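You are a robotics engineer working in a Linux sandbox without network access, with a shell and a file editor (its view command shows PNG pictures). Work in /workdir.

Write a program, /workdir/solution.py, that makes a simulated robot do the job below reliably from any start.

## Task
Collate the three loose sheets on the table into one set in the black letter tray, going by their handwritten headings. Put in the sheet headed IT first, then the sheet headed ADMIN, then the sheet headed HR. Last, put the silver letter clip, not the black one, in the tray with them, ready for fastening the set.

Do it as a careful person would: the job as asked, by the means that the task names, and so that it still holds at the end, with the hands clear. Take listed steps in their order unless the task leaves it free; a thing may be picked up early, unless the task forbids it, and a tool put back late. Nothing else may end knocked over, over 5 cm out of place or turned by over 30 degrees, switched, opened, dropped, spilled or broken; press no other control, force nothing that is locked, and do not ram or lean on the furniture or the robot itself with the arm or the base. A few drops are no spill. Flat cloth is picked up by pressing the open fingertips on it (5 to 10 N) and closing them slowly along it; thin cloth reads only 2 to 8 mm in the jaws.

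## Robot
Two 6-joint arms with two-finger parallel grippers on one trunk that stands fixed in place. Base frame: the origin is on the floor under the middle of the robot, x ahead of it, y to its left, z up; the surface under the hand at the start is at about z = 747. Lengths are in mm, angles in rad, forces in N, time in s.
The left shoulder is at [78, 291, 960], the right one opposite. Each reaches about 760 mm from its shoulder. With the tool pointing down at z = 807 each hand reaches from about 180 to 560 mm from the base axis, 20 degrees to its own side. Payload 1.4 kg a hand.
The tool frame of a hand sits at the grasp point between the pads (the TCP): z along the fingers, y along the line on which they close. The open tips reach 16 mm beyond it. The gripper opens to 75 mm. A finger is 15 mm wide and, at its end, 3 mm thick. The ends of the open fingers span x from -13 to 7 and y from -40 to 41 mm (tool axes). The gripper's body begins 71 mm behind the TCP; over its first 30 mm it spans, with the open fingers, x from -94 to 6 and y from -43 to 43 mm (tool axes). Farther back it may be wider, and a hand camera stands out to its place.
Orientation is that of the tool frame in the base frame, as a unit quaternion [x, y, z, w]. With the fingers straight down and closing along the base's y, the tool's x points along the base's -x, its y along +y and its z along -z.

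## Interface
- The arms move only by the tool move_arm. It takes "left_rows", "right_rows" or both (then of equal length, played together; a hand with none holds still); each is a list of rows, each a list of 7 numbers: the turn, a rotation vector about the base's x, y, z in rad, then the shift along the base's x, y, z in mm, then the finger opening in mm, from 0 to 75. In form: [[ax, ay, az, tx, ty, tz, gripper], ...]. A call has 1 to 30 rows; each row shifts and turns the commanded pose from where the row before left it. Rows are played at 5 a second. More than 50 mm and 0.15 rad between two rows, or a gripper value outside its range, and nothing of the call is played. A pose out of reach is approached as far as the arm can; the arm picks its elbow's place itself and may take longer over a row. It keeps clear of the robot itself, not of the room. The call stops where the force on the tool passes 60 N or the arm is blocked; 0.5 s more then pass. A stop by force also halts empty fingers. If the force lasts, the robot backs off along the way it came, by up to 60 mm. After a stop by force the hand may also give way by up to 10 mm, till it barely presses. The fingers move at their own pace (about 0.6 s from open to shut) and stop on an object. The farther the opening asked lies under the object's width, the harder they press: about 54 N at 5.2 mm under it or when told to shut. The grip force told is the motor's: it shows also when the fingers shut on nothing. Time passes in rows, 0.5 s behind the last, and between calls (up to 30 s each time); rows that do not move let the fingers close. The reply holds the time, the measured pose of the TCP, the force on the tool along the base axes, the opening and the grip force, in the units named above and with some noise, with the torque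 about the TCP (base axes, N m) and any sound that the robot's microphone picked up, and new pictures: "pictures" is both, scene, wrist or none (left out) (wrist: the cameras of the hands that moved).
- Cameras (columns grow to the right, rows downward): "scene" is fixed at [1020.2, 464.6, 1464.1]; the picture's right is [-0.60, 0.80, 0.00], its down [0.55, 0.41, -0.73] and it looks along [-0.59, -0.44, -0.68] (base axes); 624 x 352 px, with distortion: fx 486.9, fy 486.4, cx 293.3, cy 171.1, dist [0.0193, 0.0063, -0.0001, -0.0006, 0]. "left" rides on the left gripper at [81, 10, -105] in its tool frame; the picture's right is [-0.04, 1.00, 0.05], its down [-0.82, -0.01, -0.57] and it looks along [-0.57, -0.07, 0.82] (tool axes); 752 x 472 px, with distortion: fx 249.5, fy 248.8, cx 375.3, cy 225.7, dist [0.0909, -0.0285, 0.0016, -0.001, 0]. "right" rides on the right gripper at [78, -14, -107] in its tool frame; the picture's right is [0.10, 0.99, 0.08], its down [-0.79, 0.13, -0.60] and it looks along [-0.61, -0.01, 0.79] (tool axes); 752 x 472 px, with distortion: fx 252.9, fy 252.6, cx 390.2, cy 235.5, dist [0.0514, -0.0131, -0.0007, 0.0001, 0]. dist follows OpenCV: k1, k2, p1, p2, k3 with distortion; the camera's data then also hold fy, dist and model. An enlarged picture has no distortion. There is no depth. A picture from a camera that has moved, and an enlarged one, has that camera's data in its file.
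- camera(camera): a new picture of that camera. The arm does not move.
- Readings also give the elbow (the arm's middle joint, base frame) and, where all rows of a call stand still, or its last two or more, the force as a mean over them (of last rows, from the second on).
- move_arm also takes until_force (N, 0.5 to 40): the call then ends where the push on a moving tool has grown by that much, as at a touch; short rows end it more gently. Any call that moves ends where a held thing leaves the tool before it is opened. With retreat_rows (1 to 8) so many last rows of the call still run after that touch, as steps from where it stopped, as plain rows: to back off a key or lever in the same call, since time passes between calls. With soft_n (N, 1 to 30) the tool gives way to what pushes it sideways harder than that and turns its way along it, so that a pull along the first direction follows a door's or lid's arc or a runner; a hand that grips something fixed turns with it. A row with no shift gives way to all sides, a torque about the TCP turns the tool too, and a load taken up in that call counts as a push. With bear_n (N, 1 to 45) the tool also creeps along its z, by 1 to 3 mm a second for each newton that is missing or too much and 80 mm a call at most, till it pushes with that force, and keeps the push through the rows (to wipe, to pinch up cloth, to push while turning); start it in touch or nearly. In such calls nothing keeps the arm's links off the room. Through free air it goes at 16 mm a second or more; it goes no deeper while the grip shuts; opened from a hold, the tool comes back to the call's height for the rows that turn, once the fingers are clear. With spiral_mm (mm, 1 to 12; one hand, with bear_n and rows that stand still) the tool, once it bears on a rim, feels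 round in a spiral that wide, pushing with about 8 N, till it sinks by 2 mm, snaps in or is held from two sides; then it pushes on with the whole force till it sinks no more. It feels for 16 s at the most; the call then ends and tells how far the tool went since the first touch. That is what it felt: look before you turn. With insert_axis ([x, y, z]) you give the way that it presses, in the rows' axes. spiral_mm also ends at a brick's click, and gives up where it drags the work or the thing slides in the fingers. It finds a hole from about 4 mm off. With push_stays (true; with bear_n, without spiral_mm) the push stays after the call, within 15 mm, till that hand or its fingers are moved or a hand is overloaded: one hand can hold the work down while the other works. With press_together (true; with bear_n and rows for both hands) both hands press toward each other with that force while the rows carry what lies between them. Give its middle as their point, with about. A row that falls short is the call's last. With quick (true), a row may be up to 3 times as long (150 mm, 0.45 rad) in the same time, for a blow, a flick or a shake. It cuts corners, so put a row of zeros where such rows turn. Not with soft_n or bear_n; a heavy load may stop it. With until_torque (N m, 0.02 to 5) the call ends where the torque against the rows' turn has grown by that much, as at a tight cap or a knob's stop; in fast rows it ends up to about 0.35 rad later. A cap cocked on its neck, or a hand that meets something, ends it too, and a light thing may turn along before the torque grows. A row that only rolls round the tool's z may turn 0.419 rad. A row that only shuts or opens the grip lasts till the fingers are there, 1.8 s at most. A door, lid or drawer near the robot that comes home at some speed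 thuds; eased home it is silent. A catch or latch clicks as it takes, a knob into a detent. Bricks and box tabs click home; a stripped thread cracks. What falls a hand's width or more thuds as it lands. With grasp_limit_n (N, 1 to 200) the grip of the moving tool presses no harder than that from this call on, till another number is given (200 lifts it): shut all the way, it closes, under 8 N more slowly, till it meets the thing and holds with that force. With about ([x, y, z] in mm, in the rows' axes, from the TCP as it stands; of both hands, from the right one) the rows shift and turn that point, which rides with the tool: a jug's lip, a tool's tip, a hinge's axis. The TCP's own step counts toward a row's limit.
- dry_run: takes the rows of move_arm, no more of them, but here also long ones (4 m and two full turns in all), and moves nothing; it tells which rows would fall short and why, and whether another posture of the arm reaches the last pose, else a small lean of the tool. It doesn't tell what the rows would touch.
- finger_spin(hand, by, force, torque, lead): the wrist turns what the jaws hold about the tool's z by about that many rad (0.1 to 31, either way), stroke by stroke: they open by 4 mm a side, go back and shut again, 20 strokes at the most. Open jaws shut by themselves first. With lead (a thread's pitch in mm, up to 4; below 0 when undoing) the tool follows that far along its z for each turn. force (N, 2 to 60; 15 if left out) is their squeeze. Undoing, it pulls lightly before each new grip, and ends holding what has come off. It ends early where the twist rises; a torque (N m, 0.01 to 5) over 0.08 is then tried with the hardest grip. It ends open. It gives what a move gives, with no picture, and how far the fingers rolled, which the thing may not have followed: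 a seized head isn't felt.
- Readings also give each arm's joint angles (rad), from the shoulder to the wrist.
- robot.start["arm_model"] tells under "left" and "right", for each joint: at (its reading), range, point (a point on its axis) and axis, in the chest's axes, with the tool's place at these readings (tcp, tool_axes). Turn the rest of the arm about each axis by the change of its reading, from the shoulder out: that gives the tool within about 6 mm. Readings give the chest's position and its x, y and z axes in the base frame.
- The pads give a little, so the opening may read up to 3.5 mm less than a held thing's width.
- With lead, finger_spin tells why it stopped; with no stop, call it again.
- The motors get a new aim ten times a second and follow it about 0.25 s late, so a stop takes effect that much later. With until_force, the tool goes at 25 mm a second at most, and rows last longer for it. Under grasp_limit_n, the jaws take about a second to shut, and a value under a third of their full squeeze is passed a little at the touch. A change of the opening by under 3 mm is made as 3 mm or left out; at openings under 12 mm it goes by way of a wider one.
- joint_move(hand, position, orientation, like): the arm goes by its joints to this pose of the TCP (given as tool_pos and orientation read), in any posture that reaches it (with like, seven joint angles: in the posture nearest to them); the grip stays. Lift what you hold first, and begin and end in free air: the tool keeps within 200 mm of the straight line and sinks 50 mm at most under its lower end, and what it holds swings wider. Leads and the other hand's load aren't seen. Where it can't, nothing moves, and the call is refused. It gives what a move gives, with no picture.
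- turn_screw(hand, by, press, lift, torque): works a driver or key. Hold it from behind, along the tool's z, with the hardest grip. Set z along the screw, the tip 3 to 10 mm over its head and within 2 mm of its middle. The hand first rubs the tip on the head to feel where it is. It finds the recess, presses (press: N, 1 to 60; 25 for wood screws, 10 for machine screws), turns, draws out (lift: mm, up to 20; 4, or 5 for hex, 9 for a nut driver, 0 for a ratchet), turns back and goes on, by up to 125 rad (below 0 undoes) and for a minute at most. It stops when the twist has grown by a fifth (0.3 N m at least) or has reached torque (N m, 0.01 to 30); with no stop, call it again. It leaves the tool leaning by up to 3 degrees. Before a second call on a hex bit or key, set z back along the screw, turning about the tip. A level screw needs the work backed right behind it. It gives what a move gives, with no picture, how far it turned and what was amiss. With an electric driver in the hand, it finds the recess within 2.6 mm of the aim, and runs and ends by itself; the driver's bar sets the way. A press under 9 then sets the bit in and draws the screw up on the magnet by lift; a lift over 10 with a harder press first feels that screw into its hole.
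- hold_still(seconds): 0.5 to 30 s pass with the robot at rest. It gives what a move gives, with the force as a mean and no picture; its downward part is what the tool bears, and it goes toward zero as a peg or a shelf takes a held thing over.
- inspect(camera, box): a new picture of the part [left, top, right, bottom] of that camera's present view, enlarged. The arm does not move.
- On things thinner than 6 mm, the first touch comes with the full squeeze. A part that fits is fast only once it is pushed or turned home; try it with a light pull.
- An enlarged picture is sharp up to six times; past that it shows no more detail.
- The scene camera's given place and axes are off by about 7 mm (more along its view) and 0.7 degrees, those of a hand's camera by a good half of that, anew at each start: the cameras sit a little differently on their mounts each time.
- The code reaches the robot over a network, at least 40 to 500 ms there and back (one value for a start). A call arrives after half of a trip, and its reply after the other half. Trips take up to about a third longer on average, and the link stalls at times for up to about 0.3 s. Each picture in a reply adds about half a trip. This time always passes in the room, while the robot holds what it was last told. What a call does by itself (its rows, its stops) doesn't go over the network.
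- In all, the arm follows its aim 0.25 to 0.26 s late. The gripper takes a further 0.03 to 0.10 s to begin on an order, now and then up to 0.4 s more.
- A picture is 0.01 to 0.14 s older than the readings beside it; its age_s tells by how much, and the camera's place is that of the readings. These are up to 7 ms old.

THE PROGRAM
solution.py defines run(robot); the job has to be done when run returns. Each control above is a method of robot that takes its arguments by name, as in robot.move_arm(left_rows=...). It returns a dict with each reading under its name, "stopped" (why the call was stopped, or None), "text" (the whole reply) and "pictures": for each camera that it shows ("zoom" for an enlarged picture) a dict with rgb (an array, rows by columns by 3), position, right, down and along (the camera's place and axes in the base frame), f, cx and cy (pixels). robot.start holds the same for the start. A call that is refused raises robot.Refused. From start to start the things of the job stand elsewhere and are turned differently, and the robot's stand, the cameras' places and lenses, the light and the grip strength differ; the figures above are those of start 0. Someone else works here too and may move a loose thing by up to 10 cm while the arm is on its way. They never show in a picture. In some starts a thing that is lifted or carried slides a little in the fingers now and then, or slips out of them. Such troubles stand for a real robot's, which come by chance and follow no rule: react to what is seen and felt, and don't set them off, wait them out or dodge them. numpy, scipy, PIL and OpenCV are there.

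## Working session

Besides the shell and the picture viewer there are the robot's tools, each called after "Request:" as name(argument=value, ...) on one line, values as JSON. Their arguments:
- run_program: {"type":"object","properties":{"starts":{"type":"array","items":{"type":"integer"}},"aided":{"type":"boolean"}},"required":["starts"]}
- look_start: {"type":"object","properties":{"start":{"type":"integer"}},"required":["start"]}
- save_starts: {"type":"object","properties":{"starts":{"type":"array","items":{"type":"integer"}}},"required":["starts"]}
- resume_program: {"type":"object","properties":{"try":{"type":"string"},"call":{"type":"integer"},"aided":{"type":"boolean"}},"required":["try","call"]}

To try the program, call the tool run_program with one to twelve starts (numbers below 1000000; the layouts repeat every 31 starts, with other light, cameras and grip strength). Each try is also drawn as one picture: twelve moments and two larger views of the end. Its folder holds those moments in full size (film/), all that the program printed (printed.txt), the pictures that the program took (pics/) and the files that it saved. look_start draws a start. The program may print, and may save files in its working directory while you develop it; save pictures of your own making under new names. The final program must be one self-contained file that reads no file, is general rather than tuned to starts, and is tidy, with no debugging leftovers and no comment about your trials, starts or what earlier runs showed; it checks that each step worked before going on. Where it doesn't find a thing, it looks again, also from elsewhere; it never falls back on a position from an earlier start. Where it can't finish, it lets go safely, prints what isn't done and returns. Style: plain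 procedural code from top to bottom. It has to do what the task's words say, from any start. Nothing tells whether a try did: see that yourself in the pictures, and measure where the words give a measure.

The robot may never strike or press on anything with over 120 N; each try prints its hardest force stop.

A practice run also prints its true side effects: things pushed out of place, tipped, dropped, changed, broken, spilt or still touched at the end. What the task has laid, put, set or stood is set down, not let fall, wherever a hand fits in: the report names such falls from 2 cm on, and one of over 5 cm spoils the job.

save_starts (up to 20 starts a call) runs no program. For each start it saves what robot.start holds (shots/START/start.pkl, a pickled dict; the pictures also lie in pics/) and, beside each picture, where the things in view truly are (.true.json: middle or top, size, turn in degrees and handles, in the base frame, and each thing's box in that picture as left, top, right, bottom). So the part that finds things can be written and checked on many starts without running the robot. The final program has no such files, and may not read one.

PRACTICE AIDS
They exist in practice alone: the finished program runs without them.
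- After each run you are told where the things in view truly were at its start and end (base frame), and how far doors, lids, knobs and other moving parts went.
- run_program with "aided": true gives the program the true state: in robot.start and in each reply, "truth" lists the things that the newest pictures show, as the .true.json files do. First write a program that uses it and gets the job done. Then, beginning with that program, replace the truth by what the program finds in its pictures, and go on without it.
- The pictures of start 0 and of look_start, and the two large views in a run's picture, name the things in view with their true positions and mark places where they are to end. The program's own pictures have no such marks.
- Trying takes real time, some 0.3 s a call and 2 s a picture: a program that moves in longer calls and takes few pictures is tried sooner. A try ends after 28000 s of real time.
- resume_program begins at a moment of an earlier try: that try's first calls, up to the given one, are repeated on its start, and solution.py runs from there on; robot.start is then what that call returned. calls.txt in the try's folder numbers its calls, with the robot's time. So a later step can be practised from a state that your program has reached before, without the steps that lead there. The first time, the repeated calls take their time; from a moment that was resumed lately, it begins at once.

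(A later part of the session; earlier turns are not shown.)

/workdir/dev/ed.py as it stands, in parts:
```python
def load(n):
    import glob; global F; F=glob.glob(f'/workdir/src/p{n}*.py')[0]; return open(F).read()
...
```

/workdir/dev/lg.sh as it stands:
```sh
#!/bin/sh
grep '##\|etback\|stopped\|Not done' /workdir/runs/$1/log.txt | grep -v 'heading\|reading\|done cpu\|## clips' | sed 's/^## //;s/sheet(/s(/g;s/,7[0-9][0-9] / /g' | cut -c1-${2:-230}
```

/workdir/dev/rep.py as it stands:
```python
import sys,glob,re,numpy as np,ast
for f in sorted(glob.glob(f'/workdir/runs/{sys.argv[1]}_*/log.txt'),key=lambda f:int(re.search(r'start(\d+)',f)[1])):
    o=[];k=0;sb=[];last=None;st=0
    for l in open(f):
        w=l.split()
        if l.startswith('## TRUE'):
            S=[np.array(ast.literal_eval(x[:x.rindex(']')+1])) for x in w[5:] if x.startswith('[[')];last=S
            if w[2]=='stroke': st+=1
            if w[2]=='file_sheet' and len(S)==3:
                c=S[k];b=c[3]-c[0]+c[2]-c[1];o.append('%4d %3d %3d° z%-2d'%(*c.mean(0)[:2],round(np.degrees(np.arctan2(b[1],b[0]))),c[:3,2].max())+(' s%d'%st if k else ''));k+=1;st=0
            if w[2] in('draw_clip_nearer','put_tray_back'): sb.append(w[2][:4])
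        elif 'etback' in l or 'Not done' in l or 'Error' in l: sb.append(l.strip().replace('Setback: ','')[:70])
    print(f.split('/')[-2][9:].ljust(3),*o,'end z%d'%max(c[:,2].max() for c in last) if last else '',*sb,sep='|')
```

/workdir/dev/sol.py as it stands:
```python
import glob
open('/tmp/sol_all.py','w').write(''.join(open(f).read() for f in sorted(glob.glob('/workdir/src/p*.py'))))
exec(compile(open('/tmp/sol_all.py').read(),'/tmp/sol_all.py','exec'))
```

```bash
cd /workdir && ls runs | tail -12; cat lg.sh; cat rep.py; cat dev/trace.py; ./lg.sh 027_start28 | cut -c1-200 | tail -90
```

```text
024_start29
024_start8
025_start29
026_start29
027_start1
027_start10
027_start17
027_start2
027_start23
027_start28
027_start29
027_start30


# ---- dev trace
import sys, time, pickle, traceback, functools
np.set_printoptions(precision=1, suppress=True, linewidth=220)
_S = dict(calls=0, views=[], world=None, t0=None)
def _i(a): return str(np.round(a).astype(int).tolist()).replace(' ', '')
def _e(e): return '(%.1f %.1f %.1f|%d %d %d)' % (*np.degrees(e[:3]), *np.round(e[3:]))
def _p(t): p = t['pose']; return '%s(%.0f,%.0f,%.0f %.1f%s)' % (t['kind'], *p[:3], np.degrees(p[3]), ' s%.3f' % p[4] if t['kind'] == 'tray' else '')
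class _Robot:
    def __init__(s, r): s.r = r
    def __getattr__(s, n):
        f = getattr(s.r, n)
        if n in ('start', 'Refused'): return f
        def g(**k):
            r = f(**k); _S['calls'] += 1
            who = '/'.join(x.name for x in traceback.extract_stack()[:-1] if x.name in _NAMES and x.name not in ('play', 'run', 'attempt'))[-46:]
            if n == 'move_arm':
                h = 'left' if 'left_rows' in k else 'right'; R = np.array(k[h + '_rows'])
                print('  ', _S['calls'], who, h[0], _i(R[:, 3:6].sum(0)), '->', np.array(r[h + '_tool_pos']), 'F', _i(r[h + '_force']), 'w', r[h + '_width'], (r['stopped'] or ''), 'SHORT' if 'short' in r['text'] or 'reach' in r['text'] else '')
            if n == 'dry_run': print('  ', _S['calls'], who, r['text'][:200])
            return r
        return g
def _truth(tag):
    if 'truth' not in _S['robot'].start: return
    T = _S['robot'].camera(camera='scene')['truth']; t = [t for t in T if t['name'] in ('letter tray', 'tray')]
    if t: _S["T"] = np.array([*t[0].get('centre', t[0].get('top'))[:2], _S['T'][2] if 'T' in _S else [x for x in t if x['name'] == 'letter tray'][0]['foot_top_z'][0], np.radians(t[0]['yaw'] + 90), 1])
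    if 'T' in _S: print('## TRUE', tag, _i(_S['T'][:3]), round(np.degrees(_S['T'][3])), *[_i(to_own(_S['T'], d['own_corners'])) + str(d['lies_open']) for d in T if d['name'] == 'document'], *[(d['centre'], d['yaw'] + 90) for d in T if d['name'] == 'letter clip' and d['centre'][0] < 900])
def _wrap(name, after):
    if name not in globals(): return
    f = globals()[name]
    def g(*a, **k):
        r = f(*a, **k); after(r, *a); return r
    globals()[name] = g
_NAMES = {k for k, v in globals().items() if callable(v) and k[0] != '_'}
def _keep(v, tag, things):
    _S['views'].append(1); n = len(_S['views'])
    pickle.dump(dict(tag=tag, call=_S['calls'], picture=v['picture'], tcp=v['tcp'], error=v['error'], things=things, world=_S['world']), open('view%03d.pkl' % n, 'wb')); return 'v%d' % n
def _sight(vs, hand, world, *loose):
    _S['world'] = world; who = [x.name for x in traceback.extract_stack() if x.name in _NAMES][-1]
    if loose and not isinstance(loose[0], dict): loose = world['sheets'][hand['side']]; who += ':over'
    print('##', _S['calls'], who, hand['side'][0], *[_keep(v, who, landmarks(world)) for v in vs], _e(vs[1]['error']), ' '.join('%d/%d' % (100 * shown(vs[:1], t), 100 * shown(vs[1:], t)) for t in landmarks(world)), *map(_p, loose))
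_wrap('sight', _sight); _wrap('look_over', _sight)
def _world(w, vs):
    _S['world'] = w; L = landmarks(w) if w else []
    print('##', _S['calls'], 'world', *[_keep(v, 'world', L) + _e(v['error']) for v in vs], *[_p(t) + '%.2f' % shown(vs, t) for t in L])
_wrap('read_world', _world)
_follow = follow
def follow(v, w, t):
    a = t['pose'].copy(); b = shown([v], t); _follow(v, w, t)
    if abs(a - t['pose']).max() > 5: print('## MOVED', _keep(v, 'follow', landmarks(w)), _p(t), 'by', _i(to_own(a, t['pose'][:3])[:2]), '%.2f>%.2f' % (b, shown([v], t)))
_wrap('find_clips', lambda r, v, *a: print('## clips', _keep(v, 'clip', r), *[_p(t) + 'fit%.2f shine%.2f' % (t['fit'], t['shine']) for t in r]))
_wrap('heading_scores', lambda r, v, pose, *a: print('## heading', _keep(v, 'head', [dict(kind='sheet', pose=pose)]), *['%.2f' % x for x in r.values()]))
for _n in ('survey', 'draw_clip_nearer', 'put_tray_back', 'stroke', 'scoop', 'take_at_edge', 'take_clip', 'file_sheet', 'add_clip'):
    _wrap(_n, lambda r, *a, n=_n: (print('##', _S['calls'], n, 'done cpu', round(time.process_time())), _truth(n)))
_run = run
def run(robot):
    out = sys.stdout; sys.stdout = open('log.txt', 'w', buffering=1); _S['robot'] = _Robot(robot)
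    try: _run(_S['robot'])
    except Exception: traceback.print_exc(file=sys.stdout); print(traceback.format_exc()[-300:], file=out)cat: lg.sh: No such file or directory
cat: rep.py: No such file or directory
bash: ./lg.sh: No such file or directory
```

```bash
cd /workdir && ls dev; cat dev/lg.sh dev/rep.py; cat runs/027_start28/log.txt | grep -n -i "setback" ; grep -n -B22 -A8 -i "setback" runs/027_start28/log.txt | cut -c1-210
```

```text
camfit.py
cheat.py
d11.py
ed.py
exp1.py
exp2.py
exp3.py
exp4.py
geo.py
heads.py
kin.py
lg.sh
lib0.py
m2.py
masks.py
mont.py
pv.py
rep.py
sol.py
sv.py
t_clipview.py
t_filed.py
t_follow.py
t_head.py
t_head2.py
t_reach.py
t_survey.py
tab.py
tr.sh
trace.py
#!/bin/sh
grep '##\|etback\|stopped\|Not done' /workdir/runs/$1/log.txt | grep -v 'heading\|reading\|done cpu\|## clips' | sed 's/^## //;s/sheet(/s(/g;s/,7[0-9][0-9] / /g' | cut -c1-${2:-230}
import sys,glob,re,numpy as np,ast
for f in sorted(glob.glob(f'/workdir/runs/{sys.argv[1]}_*/log.txt'),key=lambda f:int(re.search(r'start(\d+)',f)[1])):
    o=[];k=0;sb=[];last=None;st=0
    for l in open(f):
        w=l.split()
        if l.startswith('## TRUE'):
            S=[np.array(ast.literal_eval(x[:x.rindex(']')+1])) for x in w[5:] if x.startswith('[[')];last=S
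            if w[2]=='stroke': st+=1
            if w[2]=='file_sheet' and len(S)==3:
                c=S[k];b=c[3]-c[0]+c[2]-c[1];o.append('%4d %3d %3d° z%-2d'%(*c.mean(0)[:2],round(np.degrees(np.arctan2(b[1],b[0]))),c[:3,2].max())+(' s%d'%st if k else ''));k+=1;st=0
            if w[2] in('draw_clip_nearer','put_tray_back'): sb.append(w[2][:4])
        elif 'etback' in l or 'Not done' in l or 'Error' in l: sb.append(l.strip().replace('Setback: ','')[:70])
    print(f.split('/')[-2][9:].ljust(3),*o,'end z%d'%max(c[:,2].max() for c in last) if last else '',*sb,sep='|')
116:Setback: the sheet is not in the fingers
256:Setback: the left arm was stopped: stopped in row 4 (left hand): the held thing left the tool; the commanded pose is now the measured one
94-   101 ile_sheet/take_at_edge/stroke/touch_down/nudge r [0,0,0] -> [ 498.9 -114.5  755.9] F [-5,-1,6] w 0.0  
95-   102 eet/take_at_edge/stroke/touch_down/press/nudge r [-4,-1,-9] -> [ 502.9 -112.4  755.1] F [0,0,7] w 0.0  
96-   103 file_sheet/take_at_edge/stroke/nudge r [-7,7,0] -> [ 503.6 -107.8  754.9] F [4,-3,6] w 0.0  
97-   104 file_sheet/take_at_edge/stroke/nudge r [-48,-51,0] -> [ 458.6 -147.6  753.5] F [3,2,3] w 0.0  
98-   105 file_sheet/take_at_edge/stroke/nudge r [-7,-8,0] -> [ 450.8 -156.5  753.8] F [4,2,4] w 0.0  
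99-   106 file_sheet/take_at_edge/stroke/press/nudge r [4,2,16] -> [ 440.5 -161.6  755.2] F [1,2,0] w 0.0  
100-   107 file_sheet/take_at_edge/stroke/nudge r [0,0,20] -> [ 427.6 -167.9  763.4] F [3,-1,-2] w 0.0  
101-   108 _edge/stroke/look_over/go_to_lookout/rise/move r [0,0,162] -> [ 427.1 -168.3  922.7] F [-1,-1,-3] w 0.0  
102-   109 ke_at_edge/stroke/look_over/go_to_lookout/move r [-58,-209,104] -> [ 374.5 -379.3 1031.2] F [7,-1,5] w 0.0  
103-## 111 stroke:over r v31 v32 (1.8 -1.1 -3.0|0 8 3) 91/37 39/57 54/70 51/52 sheet(749,-2,749 61.1) sheet(520,-202,749 56.9)
104-## 111 stroke done cpu 60
105-## TRUE stroke [485,125,746] 47 [[-151,121,5],[-157,-89,6],[140,-95,4],[145,115,11]]1.0 [[-366,-170,-29],[-332,-377,-16],[-43,-326,0],[-79,-119,4]]1.0 [[-77,-214,0],[-26,-418,1],[262,-346,3],[212,-142,3]]1.
106-   113 file_sheet/take_at_edge/move r [36,0,-164] -> [ 409.  -379.2  870.4] F [0,0,1] w 50.2  
107-## 115 take_at_edge r v33 v34 (1.2 0.2 -2.2|11 3 6) 92/20 39/0 54/35 54/50 sheet(521,-200,749 56.7)
108-   116 file_sheet/take_at_edge/move r [-1,20,-56] -> [ 410.5 -361.2  817.5] F [-1,-1,2] w 50.2  
109-   117 file_sheet/take_at_edge/settle/move r [3,10,-66] -> [ 410.4 -350.9  750.4] F [-3,3,4] w 50.2  
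110-   118 file_sheet/take_at_edge/settle/nudge r [2,0,1] -> [ 412.2 -350.8  751.2] F [-2,2,3] w 50.2  
111-   119 file_sheet/take_at_edge/settle/move r [31,44,0] -> [ 441.8 -306.2  743.7] F [3,-4,-5] w 50.2  
112-   120 file_sheet/take_at_edge/settle/nudge r [1,0,5] -> [ 443.2 -305.7  749.7] F [3,-4,-3] w 50.2  
113-   121 file_sheet/take_at_edge/grip r [0,0,0] -> [ 442.7 -305.2  749.6] F [1,-1,-4] w 0.0  
114-## 121 take_at_edge done cpu 61
115-## TRUE take_at_edge [485,125,746] 47 [[-151,121,5],[-157,-89,6],[140,-95,4],[145,115,11]]1.0 [[-346,-171,-6],[-310,-378,-4],[-18,-326,0],[-54,-119,5]]1.0 [[-77,-214,0],[-26,-418,1],[262,-346,3],[212,-142,3
116:Setback: the sheet is not in the fingers
117-   123 let_go/stand_aside/go_to_lookout/move l [-2,-1,-3] -> [ 332.   384.4 1023.9] F [3,1,2] w 0.0  
118-   124 let_go/nudge r [-30,-46,24] -> [ 409.6 -348.8  771.2] F [0,1,-2] w 0.0  
119-   125 let_go/stand_aside/go_to_lookout/rise/move r [0,0,152] -> [ 414.2 -351.7  926.2] F [1,1,-2] w 0.0  
120-   126 let_go/stand_aside/go_to_lookout/move r [-44,-27,100] -> [ 372.4 -380.3 1030.4] F [-1,-2,0] w 0.0  
121-   127 sheet/find_headed/look_over/go_to_lookout/move r [-2,2,-4] -> [ 368.  -377.5 1029.6] F [-4,0,-2] w 0.0  
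122-## 129 find_headed:over r v35 v36 (1.6 -1.1 -3.3|-1 7 4) 90/38 38/55 70/59 54/72 sheet(540,-180,749 57.1) sheet(749,-2,749 61.1)
123-## heading v37 0.54 0.85 0.63
124-## heading v38 0.52 0.88 0.66
--
234-## clips v67 clip(540,469,749 165.5)fit0.62 shine0.66
235-   247 add_clip/take_clip/move l [211,86,-133] -> [541.5 469.3 890.7] F [11,5,2] w 74.9  
236-## 249 take_clip l v68 v69 (-2.7 -4.0 -3.3|-2 5 1) 90/23 66/0
237-## clips v70 clip(555,471,749 157.9)fit0.58 shine0.58
238-   250 add_clip/take_clip/settle/move l [16,-6,-70] -> [563.6 463.7 830. ] F [-3,0,0] w 74.9  
239-   251 add_clip/take_clip/settle/nudge l [-4,0,-6] -> [553.6 461.6 811.1] F [6,2,-1] w 74.9  
240-   252 add_clip/take_clip/settle/nudge l [3,1,7] -> [558.7 463.  822.7] F [-7,-1,0] w 74.9  
241-## clips v71 clip(683,500,749 -78.1)fit0.29 shine1.09 clip(548,480,749 156.6)fit0.59 shine0.55
242-   254 add_clip/take_clip/settle/move l [-8,9,-49] -> [553.4 473.6 781.3] F [5,1,1] w 74.9  
243-   255 add_clip/take_clip/settle/nudge l [-2,-1,-6] -> [551.  472.4 774. ] F [3,0,2] w 74.9  
244-   256 add_clip/take_clip/touch_down/nudge l [0,0,-3] -> [551.8 472.3 772.5] F [2,0,2] w 74.9  
245-   257 add_clip/take_clip/touch_down/nudge l [0,0,-3] -> [551.8 472.  770.6] F [-9,-2,2] w 74.9  
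246-   258 add_clip/take_clip/touch_down/nudge l [0,0,-3] -> [552.5 473.1 769.9] F [-1,-1,2] w 74.9  
247-   259 add_clip/take_clip/touch_down/nudge l [0,0,-3] -> [552.6 472.9 769.4] F [-2,-1,4] w 74.9  
248-   260 add_clip/take_clip/touch_down/nudge l [0,0,-3] -> [552.5 472.5 768.9] F [3,1,5] w 74.9  
249-   261 add_clip/take_clip/touch_down/nudge l [0,0,10] -> [552.8 472.7 769.6] F [-2,-2,2] w 74.9  
250-   262 add_clip/take_clip/touch_down/press/nudge l [0,0,0] -> [552.7 472.7 769.5] F [-1,-2,2] w 74.9  
251-   263 add_clip/take_clip/grip l [0,0,0] -> [553.1 474.5 771. ] F [1,-1,2] w 39.8  
252-## 263 take_clip done cpu 105
253-## TRUE take_clip [485,125,746] 47 [[-151,122,5],[-155,-89,4],[142,-93,4],[146,117,8]]1.0 [[-144,103,5],[-151,-107,4],[147,-116,4],[153,94,5]]1.0 [[-138,107,6],[-138,-103,6],[159,-103,7],[159,107,10]]1.0 ([
254-   265 add_clip/rise/move l [0,0,104] -> [547.  472.  863.6] F [8,3,0] w 39.8  
255-   267 add_clip/set_clip_down/move l [-104,-373,0] -> [528.1 405.8 860.5] F [-1,0,0] w 0.0 stopped in row 4 (left hand): the held thing left the tool; the commanded pose is now the measured one 
256:Setback: the left arm was stopped: stopped in row 4 (left hand): the held thing left the tool; the commanded pose is now the measured one
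257-   268 let_go/nudge l [-12,-4,59] -> [514.7 403.2 912.2] F [5,1,-2] w 0.0  
258-   269 let_go/stand_aside/go_to_lookout/rise/move l [0,0,17] -> [516.4 403.5 937.6] F [1,1,-1] w 0.0  
259-   270 let_go/stand_aside/go_to_lookout/move l [-183,-21,87] -> [ 336.9  380.7 1024.7] F [4,1,2] w 0.0  
260-   271 let_go/stand_aside/go_to_lookout/move r [1,0,-3] -> [ 365.5 -374.9 1029.8] F [-1,0,-1] w 0.0  
261-   272 add_clip/stand_aside/go_to_lookout/move r [0,-1,-2] -> [ 365.9 -375.3 1029.2] F [2,0,3] w 0.0  
262-   273 add_clip/find_clip/go_to_lookout/move l [-4,2,0] -> [ 328.6  379.1 1024.5] F [-1,-3,-1] w 0.0  
263-## 275 find_clip l v72 v73 (3.3 0.8 -1.1|-2 -3 -4) 91/51 65/0
264-## clips v74 clip(427,557,749 154.9)fit0.54 shine0.62
```

```bash
cd /workdir; grep -h "take_clip/grip" runs/02[47]_*/log.txt | cut -c1-140; ls runs/027_start28 | grep -v view | head -20
```

```text
   31 file_sheet/clear_corner/take_clip/grip l [0,0,0] -> [399.3 490.4 767. ] F [2,1,3] w 49.1  
   267 add_clip/take_clip/grip l [0,0,0] -> [436.6 490.5 767.4] F [0,0,1] w 49.1  
   267 add_clip/take_clip/grip l [0,0,0] -> [458.2 423.1 769.2] F [-3,0,3] w 49.2  
   232 add_clip/take_clip/grip l [0,0,0] -> [553.2 390.6 776.1] F [-6,-2,4] w 49.0  
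   277 add_clip/take_clip/grip l [0,0,0] -> [508.9 324.7 766.2] F [0,0,2] w 49.1  
   31 file_sheet/clear_corner/take_clip/grip l [0,0,0] -> [421.  434.7 773.8] F [-1,-1,2] w 49.8  
   285 add_clip/take_clip/grip l [0,0,0] -> [495.7 469.1 773.8] F [-4,-2,1] w 49.0  
   30 file_sheet/clear_corner/take_clip/grip l [0,0,0] -> [440.3 418.2 765.5] F [1,1,1] w 49.4  
   275 add_clip/take_clip/grip l [0,0,0] -> [522.9 432.4 765.9] F [2,1,7] w 49.6  
   263 add_clip/take_clip/grip l [0,0,0] -> [526.9 435.4 771.4] F [-7,-2,2] w 49.2  
   31 file_sheet/clear_corner/take_clip/grip l [0,0,0] -> [448.7 385.9 768.7] F [0,0,3] w 49.1  
   288 add_clip/take_clip/grip l [0,0,0] -> [500.2 438.9 767.6] F [4,1,2] w 49.1  
   228 add_clip/take_clip/grip l [0,0,0] -> [559.2 274.7 777.6] F [0,0,1] w 48.8  
   248 add_clip/take_clip/grip l [0,0,0] -> [449.5 489.3 773.4] F [-2,-1,1] w 49.3  
   31 file_sheet/clear_corner/take_clip/grip l [0,0,0] -> [420.7 434.5 775. ] F [-3,-1,1] w 49.0  
   294 add_clip/take_clip/grip l [0,0,0] -> [502.  469.2 774. ] F [1,1,3] w 49.0  
   252 add_clip/take_clip/grip l [0,0,0] -> [560.8 405.2 763.9] F [-2,0,2] w 48.8  
   263 add_clip/take_clip/grip l [0,0,0] -> [553.1 474.5 771. ] F [1,-1,2] w 39.8  
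   297 add_clip/take_clip/grip l [0,0,0] -> [425.6 562.2 769.5] F [1,1,7] w 40.8  
   30 file_sheet/clear_corner/take_clip/grip l [0,0,0] -> [436.1 417.2 764.8] F [-1,-1,1] w 49.1  
   265 add_clip/take_clip/grip l [0,0,0] -> [523.5 454.9 769.2] F [0,0,2] w 49.1  
   32 file_sheet/clear_corner/take_clip/grip l [0,0,0] -> [361.8 477.1 764.1] F [0,-1,3] w 49.1  
   306 add_clip/take_clip/grip l [0,0,0] -> [418.8 535.6 764.7] F [0,0,2] w 49.1  
calls.txt
film
film.png
log.txt
pics
printed.txt
solution.py
```

```bash
cd /workdir && cat > dev/t_droop.py <<'E'
import glob,re,ast,numpy as np
for f in sorted(glob.glob('/workdir/runs/02[0-9]_*/log.txt')):
    prev=None;k=0
    for l in open(f):
        w=l.split()
        if l.startswith('## TRUE'):
            S=[np.array(ast.literal_eval(x[:x.rindex(']')+1])) for x in w[5:] if x.startswith('[[')]
            if w[2]=='take_at_edge' and prev is not None and len(S)==3 and len(prev)==3 and k<3:
                a,b=prev[k],S[k]
                print(f.split('/')[-2],k,'droop',a[:2,2],'moved',(b-a)[2:,0])
            if w[2]=='file_sheet':k+=1
            prev=S
E
python dev/t_droop.py
```

```text
020_start0 1 droop [-15  -2] moved [0 0]
020_start0 2 droop [-18  -6] moved [-2  0]
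020_start16 1 droop [-13  -1] moved [35 64]
020_start16 1 droop [-17  -6] moved [0 0]
020_start16 2 droop [-23  -4] moved [-1  1]
020_start19 1 droop [-3 -8] moved [0 0]
020_start19 2 droop [-17  -5] moved [-2  1]
020_start7 1 droop [-5 -9] moved [ 2 -1]
020_start7 1 droop [263 305] moved [-414 -431]
021_start19 1 droop [-7 -7] moved [0 2]
021_start19 2 droop [ -8 -10] moved [-1  0]
021_start21 1 droop [-15 -15] moved [2 0]
021_start21 2 droop [ -9 -11] moved [-2 -3]
021_start7 1 droop [-5 -6] moved [5 3]
021_start7 2 droop [-10 -12] moved [-3 -5]
024_start10 1 droop [-19   0] moved [-1  2]
024_start10 2 droop [-12 -15] moved [-2 -2]
024_start11 1 droop [-10 -13] moved [1 0]
024_start11 2 droop [-13 -12] moved [-2  0]
024_start13 1 droop [-25  -5] moved [-4 -5]
024_start13 2 droop [-14 -16] moved [-4 -1]
024_start14 1 droop [-22  -3] moved [-2 -5]
024_start14 2 droop [-11 -12] moved [-3  0]
024_start19 1 droop [-21 -10] moved [-1  1]
024_start19 2 droop [-12 -14] moved [-1  1]
024_start2 1 droop [-23 -12] moved [-1  0]
024_start2 2 droop [-13 -15] moved [0 0]
024_start29 1 droop [-21 -11] moved [-1  0]
024_start29 2 droop [-11 -13] moved [-3 -3]
024_start8 1 droop [-24  -5] moved [1 1]
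024_start8 2 droop [-13 -15] moved [0 1]
027_start1 1 droop [-22 -10] moved [-1 -1]
027_start1 2 droop [-11 -13] moved [-1 -2]
027_start10 1 droop [-27 -11] moved [-9 -6]
027_start10 2 droop [-12 -13] moved [-3 -2]
027_start17 1 droop [-27 -11] moved [-1  2]
027_start17 2 droop [-11 -12] moved [-1 -2]
027_start2 1 droop [-21  -4] moved [-1 -2]
027_start2 2 droop [-14 -15] moved [-1  1]
027_start23 1 droop [-25 -11] moved [-1 -1]
027_start23 2 droop [-10 -12] moved [-3 -5]
027_start28 1 droop [-29 -16] moved [25 25]
027_start28 1 droop [-6 -4] moved [0 0]
027_start28 2 droop [-14 -16] moved [-2  0]
027_start29 1 droop [-13  -8] moved [-1 -1]
027_start29 2 droop [-13 -14] moved [-3 -1]
027_start30 1 droop [-19  -3] moved [0 0]
027_start30 2 droop [-10 -12] moved [-2  2]
```

```bash
cd /workdir && grep "TRUE" runs/027_start28/log.txt | sed 's/\[\[.*\]\]1.0//' | cut -c1-200; sed -n 228,234p runs/027_start28/log.txt | cut -c1-200; sed -n 264,330p runs/027_start28/log.txt | grep -v touch_down | cut -c1-170; cat dev/sv.py
```

```text
## TRUE survey [485,125,746] 47  ([549.0, 477.0, 753.0], 166.0)
## TRUE scoop [485,125,746] 47  ([549.0, 477.0, 753.0], 166.0)
## TRUE file_sheet [485,125,746] 47  ([549.0, 477.0, 753.0], 166.0)
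## TRUE stroke [485,125,746] 47  ([549.0, 477.0, 753.0], 166.0)
## TRUE stroke [485,125,746] 47  ([549.0, 477.0, 753.0], 166.0)
## TRUE take_at_edge [485,125,746] 47  ([549.0, 477.0, 753.0], 166.0)
## TRUE take_at_edge [485,125,746] 47  ([549.0, 477.0, 753.0], 166.0)
## TRUE file_sheet [485,125,746] 47  ([549.0, 477.0, 753.0], 166.0)
## TRUE stroke [485,125,746] 47  ([549.0, 477.0, 753.0], 166.0)
## TRUE stroke [485,125,746] 47  ([549.0, 477.0, 753.0], 166.0)
## TRUE take_at_edge [485,125,746] 47  ([549.0, 477.0, 753.0], 166.0)
## TRUE file_sheet [485,125,746] 47  ([549.0, 477.0, 753.0], 166.0)
## TRUE take_clip [485,125,746] 47  ([550.0, 480.0, 753.0], 163.0)
## TRUE take_clip [485,125,746] 47  ([432.0, 564.0, 753.0], 165.0)
## TRUE add_clip [485,125,746] 47  ([461.0, 116.0, 758.0], 103.0)
## 241 file_sheet done cpu 99
## TRUE file_sheet [485,125,746] 47 [[-151,122,5],[-155,-89,4],[142,-93,4],[146,117,8]]1.0 [[-144,103,5],[-151,-107,4],[147,-116,4],[153,94,5]]1.0 [[-138,107,6],[-138,-103,6],[159,-103,7],[159,107,10]
In the tray: the sheet headed HR.
   243 add_clip/stand_aside/go_to_lookout/move r [-5,-1,-1] -> [ 365.4 -375.5 1030.4] F [7,1,3] w 0.0  
   244 add_clip/find_clip/go_to_lookout/move l [1,0,1] -> [ 332.7  383.6 1024. ] F [-2,0,-1] w 0.0  
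## 246 find_clip l v65 v66 (3.3 0.8 -0.7|-3 -2 -4) 93/51 66/0
## clips v67 clip(540,469,749 165.5)fit0.62 shine0.66
## clips v74 clip(427,557,749 154.9)fit0.54 shine0.62
   276 add_clip/take_clip/move l [104,171,-137] -> [435.7 551.7 894.9] F [-5,-3,0] w 74.9  
## 278 take_clip l v75 v76 (-5.8 9.0 -12.1|-6 -10 6) 91/43 66/0
## clips v77 clip(565,548,749 166.4)fit0.29 shine0.29 clip(402,540,749 148.2)fit0.58 shine0.60
   279 add_clip/take_clip/settle/move l [-24,-4,-78] -> [408.3 548.5 804.3] F [6,2,-1] w 74.9  
   280 add_clip/take_clip/settle/nudge l [2,0,9] -> [407.1 546.7 808.6] F [0,0,-2] w 74.9  
   281 add_clip/take_clip/settle/nudge l [3,1,6] -> [409.5 548.2 814.7] F [-2,-2,-2] w 74.9  
   282 add_clip/take_clip/settle/nudge l [2,0,2] -> [412.1 548.4 817.9] F [-1,0,-2] w 74.9  
## clips v78 clip(534,550,749 -76.3)fit0.30 shine0.28 clip(433,404,749 -135.2)fit0.33 shine0.28 clip(411,548,749 151.9)fit0.56 shine0.50
   284 add_clip/take_clip/settle/move l [8,7,-49] -> [423.5 554.9 779.1] F [-2,-2,1] w 74.9  
   285 add_clip/take_clip/settle/nudge l [-2,1,-7] -> [425.3 557.6 775. ] F [0,0,2] w 74.9  
   286 add_clip/take_clip/settle/nudge l [-3,-1,-4] -> [420.5 555.7 769.1] F [1,1,1] w 74.9  
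   297 add_clip/take_clip/grip l [0,0,0] -> [425.6 562.2 769.5] F [1,1,7] w 40.8  
## 297 take_clip done cpu 113
## TRUE take_clip [485,125,746] 47 [[-151,122,5],[-155,-89,4],[142,-93,4],[146,117,8]]1.0 [[-144,103,5],[-151,-107,4],[147,-116,4],[153,94,5]]1.0 [[-138,107,6],[-138,-103
   299 add_clip/rise/move l [0,0,101] -> [414.9 553.3 843.3] F [0,-2,-3] w 39.1  
   301 add_clip/set_clip_down/move l [32,-439,0] -> [450.5 117.2 853.8] F [-6,4,-1] w 39.1  
   302 add_clip/set_clip_down/settle/move l [-3,-2,-69] -> [446.7 116.4 785.5] F [2,-2,-1] w 39.1  
   314 add_clip/set_clip_down/grip l [0,0,0] -> [453.4 114.1 771.8] F [1,0,2] w 55.2  
   315 add_clip/set_clip_down/nudge l [-3,0,50] -> [444.7 119.5 806.2] F [0,0,-1] w 55.0  
   316 add_clip/go_to_lookout/rise/move l [0,0,118] -> [445.5 117.5 923.5] F [1,0,-2] w 55.0  
   317 add_clip/go_to_lookout/move l [-143,65,101] -> [ 304.1  178.8 1030.8] F [3,-2,2] w 0.0  
## 319 add_clip l v79 v80 (3.3 -1.5 -1.6|0 0 -4) 92/53 65/0
## 319 add_clip done cpu 115
## TRUE add_clip [485,125,746] 47 [[-151,121,5],[-155,-89,4],[142,-93,4],[145,116,8]]1.0 [[-144,102,5],[-150,-108,4],[147,-116,4],[153,94,5]]1.0 [[-139,105,6],[-137,-105,
In the tray: the silver clip.
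   321 let_go/stand_aside/go_to_lookout/move l [26,201,-7] -> [ 324.1  376.2 1023.6] F [-5,-2,-4] w 0.0  
   322 let_go/stand_aside/go_to_lookout/move r [0,0,-1] -> [ 366.  -375.1 1026.3] F [-2,1,-2] w 0.0  
import sys;sys.path.insert(0,'/workdir/dev')
from pv import *
import sol as V
def lv(run,n):
    d=pickle.load(open(f'/workdir/runs/{run}/view{int(n):03d}.pkl','rb'));return V.make_view(d['picture'],d['tcp'],d['error']),d
if __name__=='__main__':
    cols,W=int(sys.argv[1]),int(sys.argv[2]);ims=[];L=[]
    for a in sys.argv[3:]:
        if 'start' in a: run=a;continue
        v,d=lv(run,a.rstrip('n'));im=draw(V,v,[] if a[-1]=='n' or d['tag']=='clip' else d['things']);s=W/max(im.shape[1],im.shape[0]*1.59)
        ims.append(cv2.resize(im,None,fx=s,fy=s,interpolation=cv2.INTER_AREA));L.append(f"{run} v{a} {d['tag']}")
    cv2.imwrite('/workdir/v/a.png',mont(ims,cols,L))
```

```bash
cd /workdir && python - <<'E'
import json,glob,re
for s in range(0,40):
    fs=glob.glob(f'shots/{s}/**/*scene*.true.json',recursive=True)
    if not fs: print(s,'none'); continue
    T=json.load(open(fs[0])); T=T if isinstance(T,list) else T.get('things',T)
    print(s,[ {k:v for k,v in d.items() if k in('centre','size','yaw')} for d in T if d['name']=='letter clip' and d['centre'][0]<900])
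E
export OMP_NUM_THREADS=1; python dev/sv.py 2 752 027_start28 69 71 76 78
```

```text
0 [{'centre': [537.0, 353.0, 755.0], 'size': [50.0, 50.0, 16.0], 'yaw': 109.0}]
1 [{'centre': [460.0, 391.0, 756.0], 'size': [50.0, 50.0, 16.0], 'yaw': -91.0}]
2 [{'centre': [428.0, 446.0, 763.0], 'size': [50.0, 50.0, 16.0], 'yaw': -2.0}]
3 [{'centre': [514.0, 383.0, 765.0], 'size': [50.0, 50.0, 16.0], 'yaw': 63.0}]
4 [{'centre': [571.0, 375.0, 768.0], 'size': [50.0, 50.0, 16.0], 'yaw': -116.0}]
5 [{'centre': [493.0, 405.0, 761.0], 'size': [50.0, 50.0, 16.0], 'yaw': 136.0}]
6 [{'centre': [471.0, 417.0, 763.0], 'size': [50.0, 50.0, 16.0], 'yaw': 67.0}]
7 [{'centre': [499.0, 402.0, 763.0], 'size': [50.0, 50.0, 16.0], 'yaw': 132.0}]
8 [{'centre': [523.0, 433.0, 762.0], 'size': [50.0, 50.0, 16.0], 'yaw': 131.0}]
9 [{'centre': [401.0, 473.0, 762.0], 'size': [50.0, 50.0, 16.0], 'yaw': 163.0}]
10 [{'centre': [537.0, 319.0, 760.0], 'size': [50.0, 50.0, 16.0], 'yaw': -75.0}]
11 [{'centre': [396.0, 489.0, 757.0], 'size': [50.0, 50.0, 16.0], 'yaw': 59.0}]
12 [{'centre': [442.0, 461.0, 761.0], 'size': [50.0, 50.0, 16.0], 'yaw': 106.0}]
13 [{'centre': [536.0, 541.0, 762.0], 'size': [50.0, 50.0, 16.0], 'yaw': 164.0}]
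14 [{'centre': [549.0, 386.0, 761.0], 'size': [50.0, 50.0, 16.0], 'yaw': -179.0}]
15 [{'centre': [554.0, 477.0, 748.0], 'size': [50.0, 50.0, 16.0], 'yaw': 35.0}]
16 [{'centre': [435.0, 444.0, 758.0], 'size': [50.0, 50.0, 16.0], 'yaw': 71.0}]
17 [{'centre': [450.0, 491.0, 763.0], 'size': [50.0, 50.0, 16.0], 'yaw': 170.0}]
18 [{'centre': [485.0, 375.0, 751.0], 'size': [50.0, 50.0, 16.0], 'yaw': -47.0}]
19 [{'centre': [637.0, 373.0, 759.0], 'size': [50.0, 50.0, 16.0], 'yaw': 162.0}]
20 [{'centre': [530.0, 378.0, 755.0], 'size': [50.0, 50.0, 16.0], 'yaw': 46.0}]
21 [{'centre': [367.0, 502.0, 765.0], 'size': [50.0, 50.0, 16.0], 'yaw': 56.0}]
22 [{'centre': [475.0, 396.0, 766.0], 'size': [50.0, 50.0, 16.0], 'yaw': -124.0}]
23 [{'centre': [561.0, 405.0, 751.0], 'size': [50.0, 50.0, 16.0], 'yaw': 116.0}]
24 [{'centre': [541.0, 354.0, 762.0], 'size': [50.0, 50.0, 16.0], 'yaw': 130.0}]
25 [{'centre': [506.0, 444.0, 751.0], 'size': [50.0, 50.0, 16.0], 'yaw': 59.0}]
26 [{'centre': [544.0, 486.0, 761.0], 'size': [50.0, 50.0, 16.0], 'yaw': 125.0}]
27 [{'centre': [481.0, 433.0, 765.0], 'size': [50.0, 50.0, 16.0], 'yaw': -6.0}]
28 [{'centre': [549.0, 477.0, 753.0], 'size': [50.0, 50.0, 16.0], 'yaw': 76.0}]
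29 [{'centre': [431.0, 407.0, 754.0], 'size': [50.0, 50.0, 16.0], 'yaw': 174.0}]
30 [{'centre': [364.0, 477.0, 756.0], 'size': [50.0, 50.0, 16.0], 'yaw': 43.0}]
31 [{'centre': [537.0, 353.0, 755.0], 'size': [50.0, 50.0, 16.0], 'yaw': 109.0}]
32 [{'centre': [460.0, 391.0, 756.0], 'size': [50.0, 50.0, 16.0], 'yaw': -91.0}]
33 [{'centre': [428.0, 446.0, 763.0], 'size': [50.0, 50.0, 16.0], 'yaw': -2.0}]
34 [{'centre': [514.0, 383.0, 765.0], 'size': [50.0, 50.0, 16.0], 'yaw': 63.0}]
35 [{'centre': [571.0, 375.0, 768.0], 'size': [50.0, 50.0, 16.0], 'yaw': -116.0}]
36 [{'centre': [493.0, 405.0, 761.0], 'size': [50.0, 50.0, 16.0], 'yaw': 136.0}]
37 [{'centre': [471.0, 417.0, 763.0], 'size': [50.0, 50.0, 16.0], 'yaw': 67.0}]
38 [{'centre': [499.0, 402.0, 763.0], 'size': [50.0, 50.0, 16.0], 'yaw': 132.0}]
39 [{'centre': [523.0, 433.0, 762.0], 'size': [50.0, 50.0, 16.0], 'yaw': 131.0}]
```

View /workdir/v/a.png

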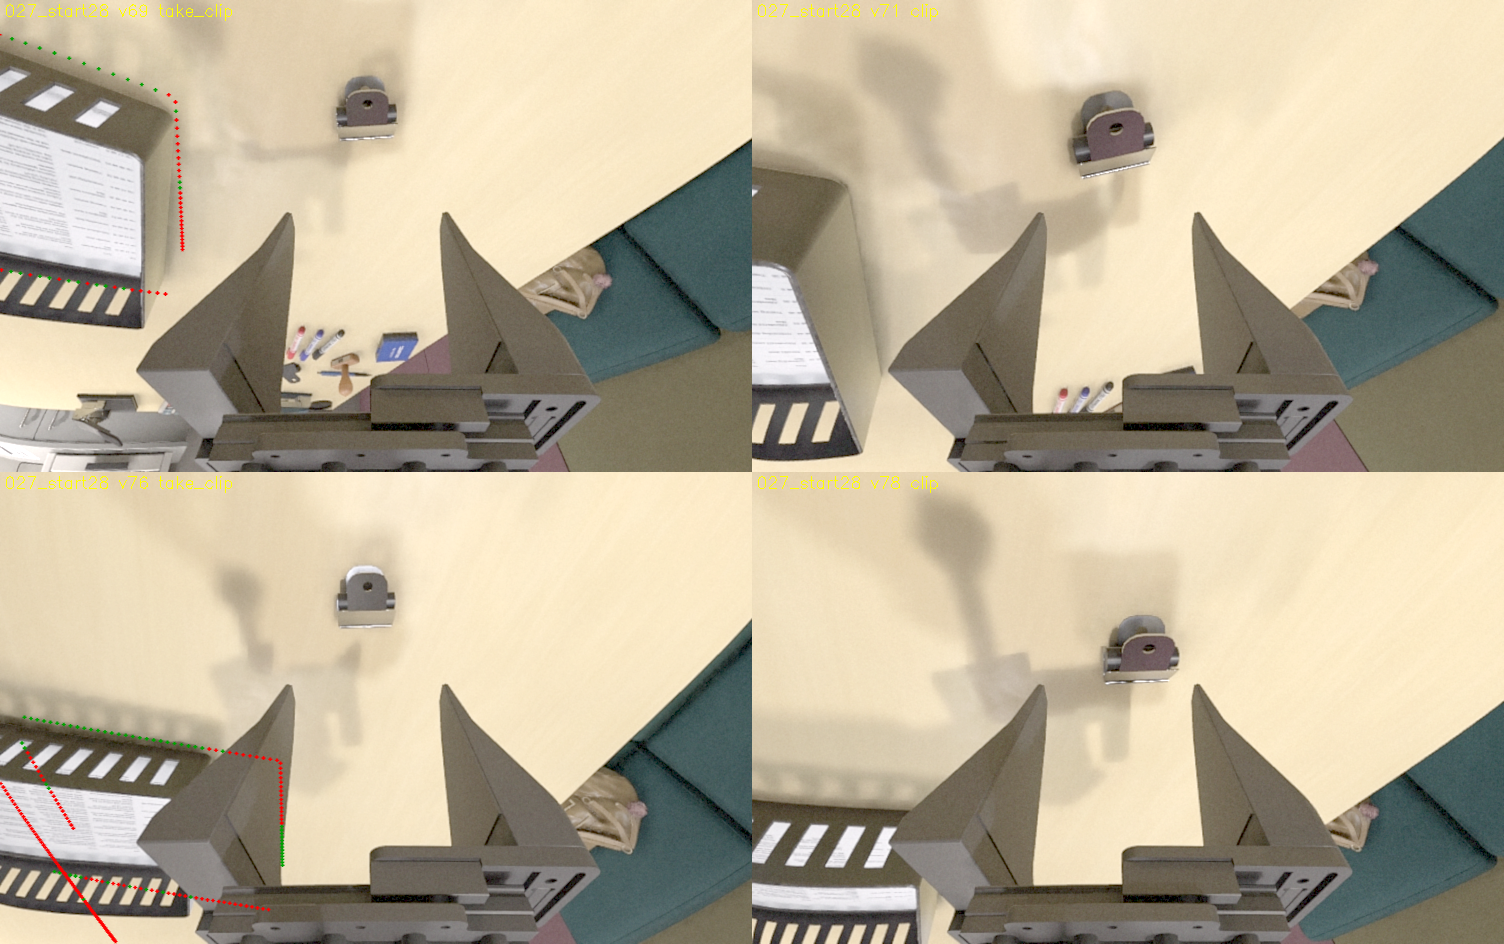

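```bash
cd /workdir && cat > dev/t_err.py <<'E'
import glob,re,sys,numpy as np,collections
R=collections.defaultdict(list)
for f in sorted(glob.glob(f'/workdir/runs/{sys.argv[1]}_*/log.txt')):
    E=collections.defaultdict(list)
    for l in open(f):
        m=re.match(r'## \d+ (\S+) ([lr]) v\d+ (v\d+) \((.*?)\|(.*?)\) (.*)',l)
        if m:
            e=np.array(list(map(float,(m[4]+' '+m[5]).split())));sh=[int(x.split('/')[1]) for x in m[6].split() if re.match(r'^-?\d+/-?\d+$',x)]
            E[m[2]].append((m[1],e,sh,m[3]))
    for h,L in E.items():
        ref=np.median([e for n,e,_,_ in L if n.endswith('over') or n in('find_clip','file_sheet')],0)
        for n,e,sh,v in L: R[n+' '+h].append((e-ref,sh,f.split('/')[-2]+' '+v))
np.set_printoptions(precision=1,suppress=True,linewidth=200)
for k,L in R.items():
    D=np.array([d for d,_,_ in L]);print(k,len(L),'med',np.median(D,0),'mad',1.5*np.median(abs(D-np.median(D,0)),0),'tray shown',np.percentile([s[0] for _,s,_ in L],[0,10,50]))
    for d,s,n in L:
        if np.linalg.norm(d[:3]-np.median(D,0)[:3])>float(sys.argv[2]): print('     ',n,d,s)
E
python dev/t_err.py '02[47]' 4
```

```text
find_headed:over l 16 med [ 0.6 -0.2  0.   0.2  1.   0. ] mad [0.7 0.7 0.2 3.4 4.5 3. ] tray shown [52.  56.  59.5]
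find_clip l 43 med [0. 0. 0. 0. 0. 0.] mad [0.3 0.1 0.2 1.5 1.5 1.5] tray shown [43. 51. 62.]
rehearse l 16 med [-0.3  1.  -0.2  3.   1.2 -3. ] mad [1.6 1.4 0.8 4.5 4.5 7.5] tray shown [41. 42. 46.]
      024_start2 v16 [-1.9  5.4 -2.5  5.5  3.   7. ] [46, 0, 14, 31, 0]
      027_start2 v16 [-1.8  5.5 -2.4  6.   2.5  7. ] [46, 0, 13, 30, 2]
scoop l 16 med [-1.   0.9 -1.1  3.8 -3.2  6.2] mad [0.9 3.4 2.1 6.8 6.  6.8] tray shown [48.  58.5 74. ]
      024_start2 v18 [-1.7  6.1 -2.9  8.5  2.  11. ] [60, 0, 30, 2, 5]
      024_start8 v14 [-0.7 -3.1  1.   9.  -7.   9. ] [68, 10, 41, 3, 0]
      027_start1 v18 [ 2.9  0.5  1.3 -9.  15.  -7. ] [80, 0, 46, 9, 16]
      027_start2 v18 [-1.6  6.3 -2.6  8.   1.5 11. ] [60, 0, 29, 3, 2]
file_sheet l 16 med [-0.2 -0.1 -0.   0.2  0.2 -0.8] mad [0.2 0.1 0.1 1.1 1.1 1.9] tray shown [44.  49.5 64.5]
take_clip l 29 med [ 0.2  0.  -0.1  0.   0.   2. ] mad [2.5 1.7 2.2 4.5 6.  1.5] tray shown [ 0.  0. 21.]
      024_start2 v12 [ 1.9 -4.5 -1.7  3.5  2.   1. ] [0, 0, 8, 0, 0]
      024_start2 v67 [ 2.8  1.2 -8.2 -4.5  4.   2. ] [0, 0]
      024_start29 v12 [ -5.8  -2.2  -0.2 -11.   -1.5   6.5] [0, 0, 29, 0, 0]
      024_start29 v67 [ -0.5  -3.4   2.5 -10.    6.5   7.5] [0, 0]
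      027_start2 v12 [ 2.  -4.5 -1.6  4.   1.5  1. ] [0, 0, 8, 0, 0]
      027_start2 v67 [ 2.9  1.2 -8.1 -4.   3.5  2. ] [0, 0]
      027_start28 v69 [-5.8 -4.7 -2.3  0.   8.   5. ] [23, 0]
      027_start28 v76 [ -8.9   8.3 -11.1  -4.   -7.   10. ] [43, 0]
      027_start29 v12 [-4.8  0.4  0.2 -4.5 -3.5  3. ] [0, 0, 32, 0, 0]
      027_start29 v64 [-0.5 -3.5  2.   2.5  3.5  4. ] [0, 0]
find_headed:over r 33 med [-0.1  0.   0.  -1.   0.5  0. ] mad [0.1 0.1 0.1 0.8 0.8 0.8] tray shown [33.  37.2 49. ]
rehearse r 33 med [-0.4 -0.4 -0.4  3.  -5.  -1. ] mad [ 1.4  1.2  2.6  1.5 10.5  4.5] tray shown [42.  54.2 64. ]
      024_start11 v28 [ 1.  -3.2 -4.6 -5.   6.5  5. ] [67, 36, 4, 38]
      024_start11 v47 [ 1.2 -3.3 -4.7 -2.   5.5  3. ] [64, 66, 35]
      024_start13 v24 [ -4.4   0.3  -0.3  -6.5 -12.  -13. ] [72, 70, 26, 10]
      024_start13 v42 [ -4.5   0.3  -0.2  -6.5 -13.  -14. ] [68, 66, 30]
      024_start14 v24 [ -4.5  -3.1  -3.6  -5.5  -3.  -12. ] [57, 63, 27, 8]
      024_start14 v42 [ -4.8  -3.   -3.9  -7.5  -2.  -11. ] [60, 66, 32]
      024_start8 v46 [ -4.8  -0.6   1.   -0.5 -14.5  -9. ] [65, 46, 23]
stroke r 66 med [-0.2  0.1 -0.2  1.  -4.2 -2. ] mad [ 0.8  0.6  1.1  3.4 10.1  1.5] tray shown [-1.  0.  0.]
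      024_start14 v44 [ -3.6  -1.6  -2.5 -13.5   1.   -7. ] [0, 16, 61]
stroke:over r 66 med [ 0.   0.  -0.   0.5 -0.5  0. ] mad [0.1 0.1 0.1 0.8 0.8 0. ] tray shown [ 5.  38.5 56. ]
take_at_edge r 33 med [ 0.   0.8 -0.3  7.   6.   2. ] mad [0.5 1.8 1.6 5.2 6.8 4.5] tray shown [ 0.  0. 14.]
      024_start11 v39 [-2.8 -0.4 -3.3 -5.   7.5 -5. ] [0, 10, 38, 40]
      024_start11 v57 [-3.  -0.3 -3.4  7.  14.5 -9. ] [0, 4, 52]
      024_start14 v34 [-0.7 -3.5 -1.5 -5.5  0.  -7. ] [72, 23, 51, 53]
      024_start14 v52 [-3.4 -2.5 -2.6  3.5  8.  -7. ] [0, 0, 51]
      024_start8 v34 [ 0.4 -3.3 -0.9  7.5 -0.5  6. ] [96, 43, 56, 55]
      024_start8 v56 [-1.7 -4.6 -1.5 13.5  5.5 12. ] [5, 0, 66]
file_sheet r 32 med [ 0.  -0.1  0.1  0.   0.   0. ] mad [0.2 0.3 0.1 0.8 1.5 1.5] tray shown [33.  39.2 51.5]
add_clip l 15 med [ 1.1 -0.5  0.1 -1.   2.   1. ] mad [1.6 1.2 0.5 3.8 3.8 2.2] tray shown [45.  53.8 72. ]
      027_start1 v74 [-4.4  1.3 -0.8 -3.   0.   1. ] [87, 0]
draw_clip_nearer l 2 med [-3.5  2.  -3.2 -2.5  3.5  4. ] mad [1.9 4.6 3.  3.8 3.8 1.5] tray shown [28. 29. 33.]
put_tray_back l 5 med [ 1.7 -0.5  0.5 -2.   6.   0. ] mad [0.9 1.  0.2 1.5 3.8 2.2] tray shown [45. 47. 51.]
```

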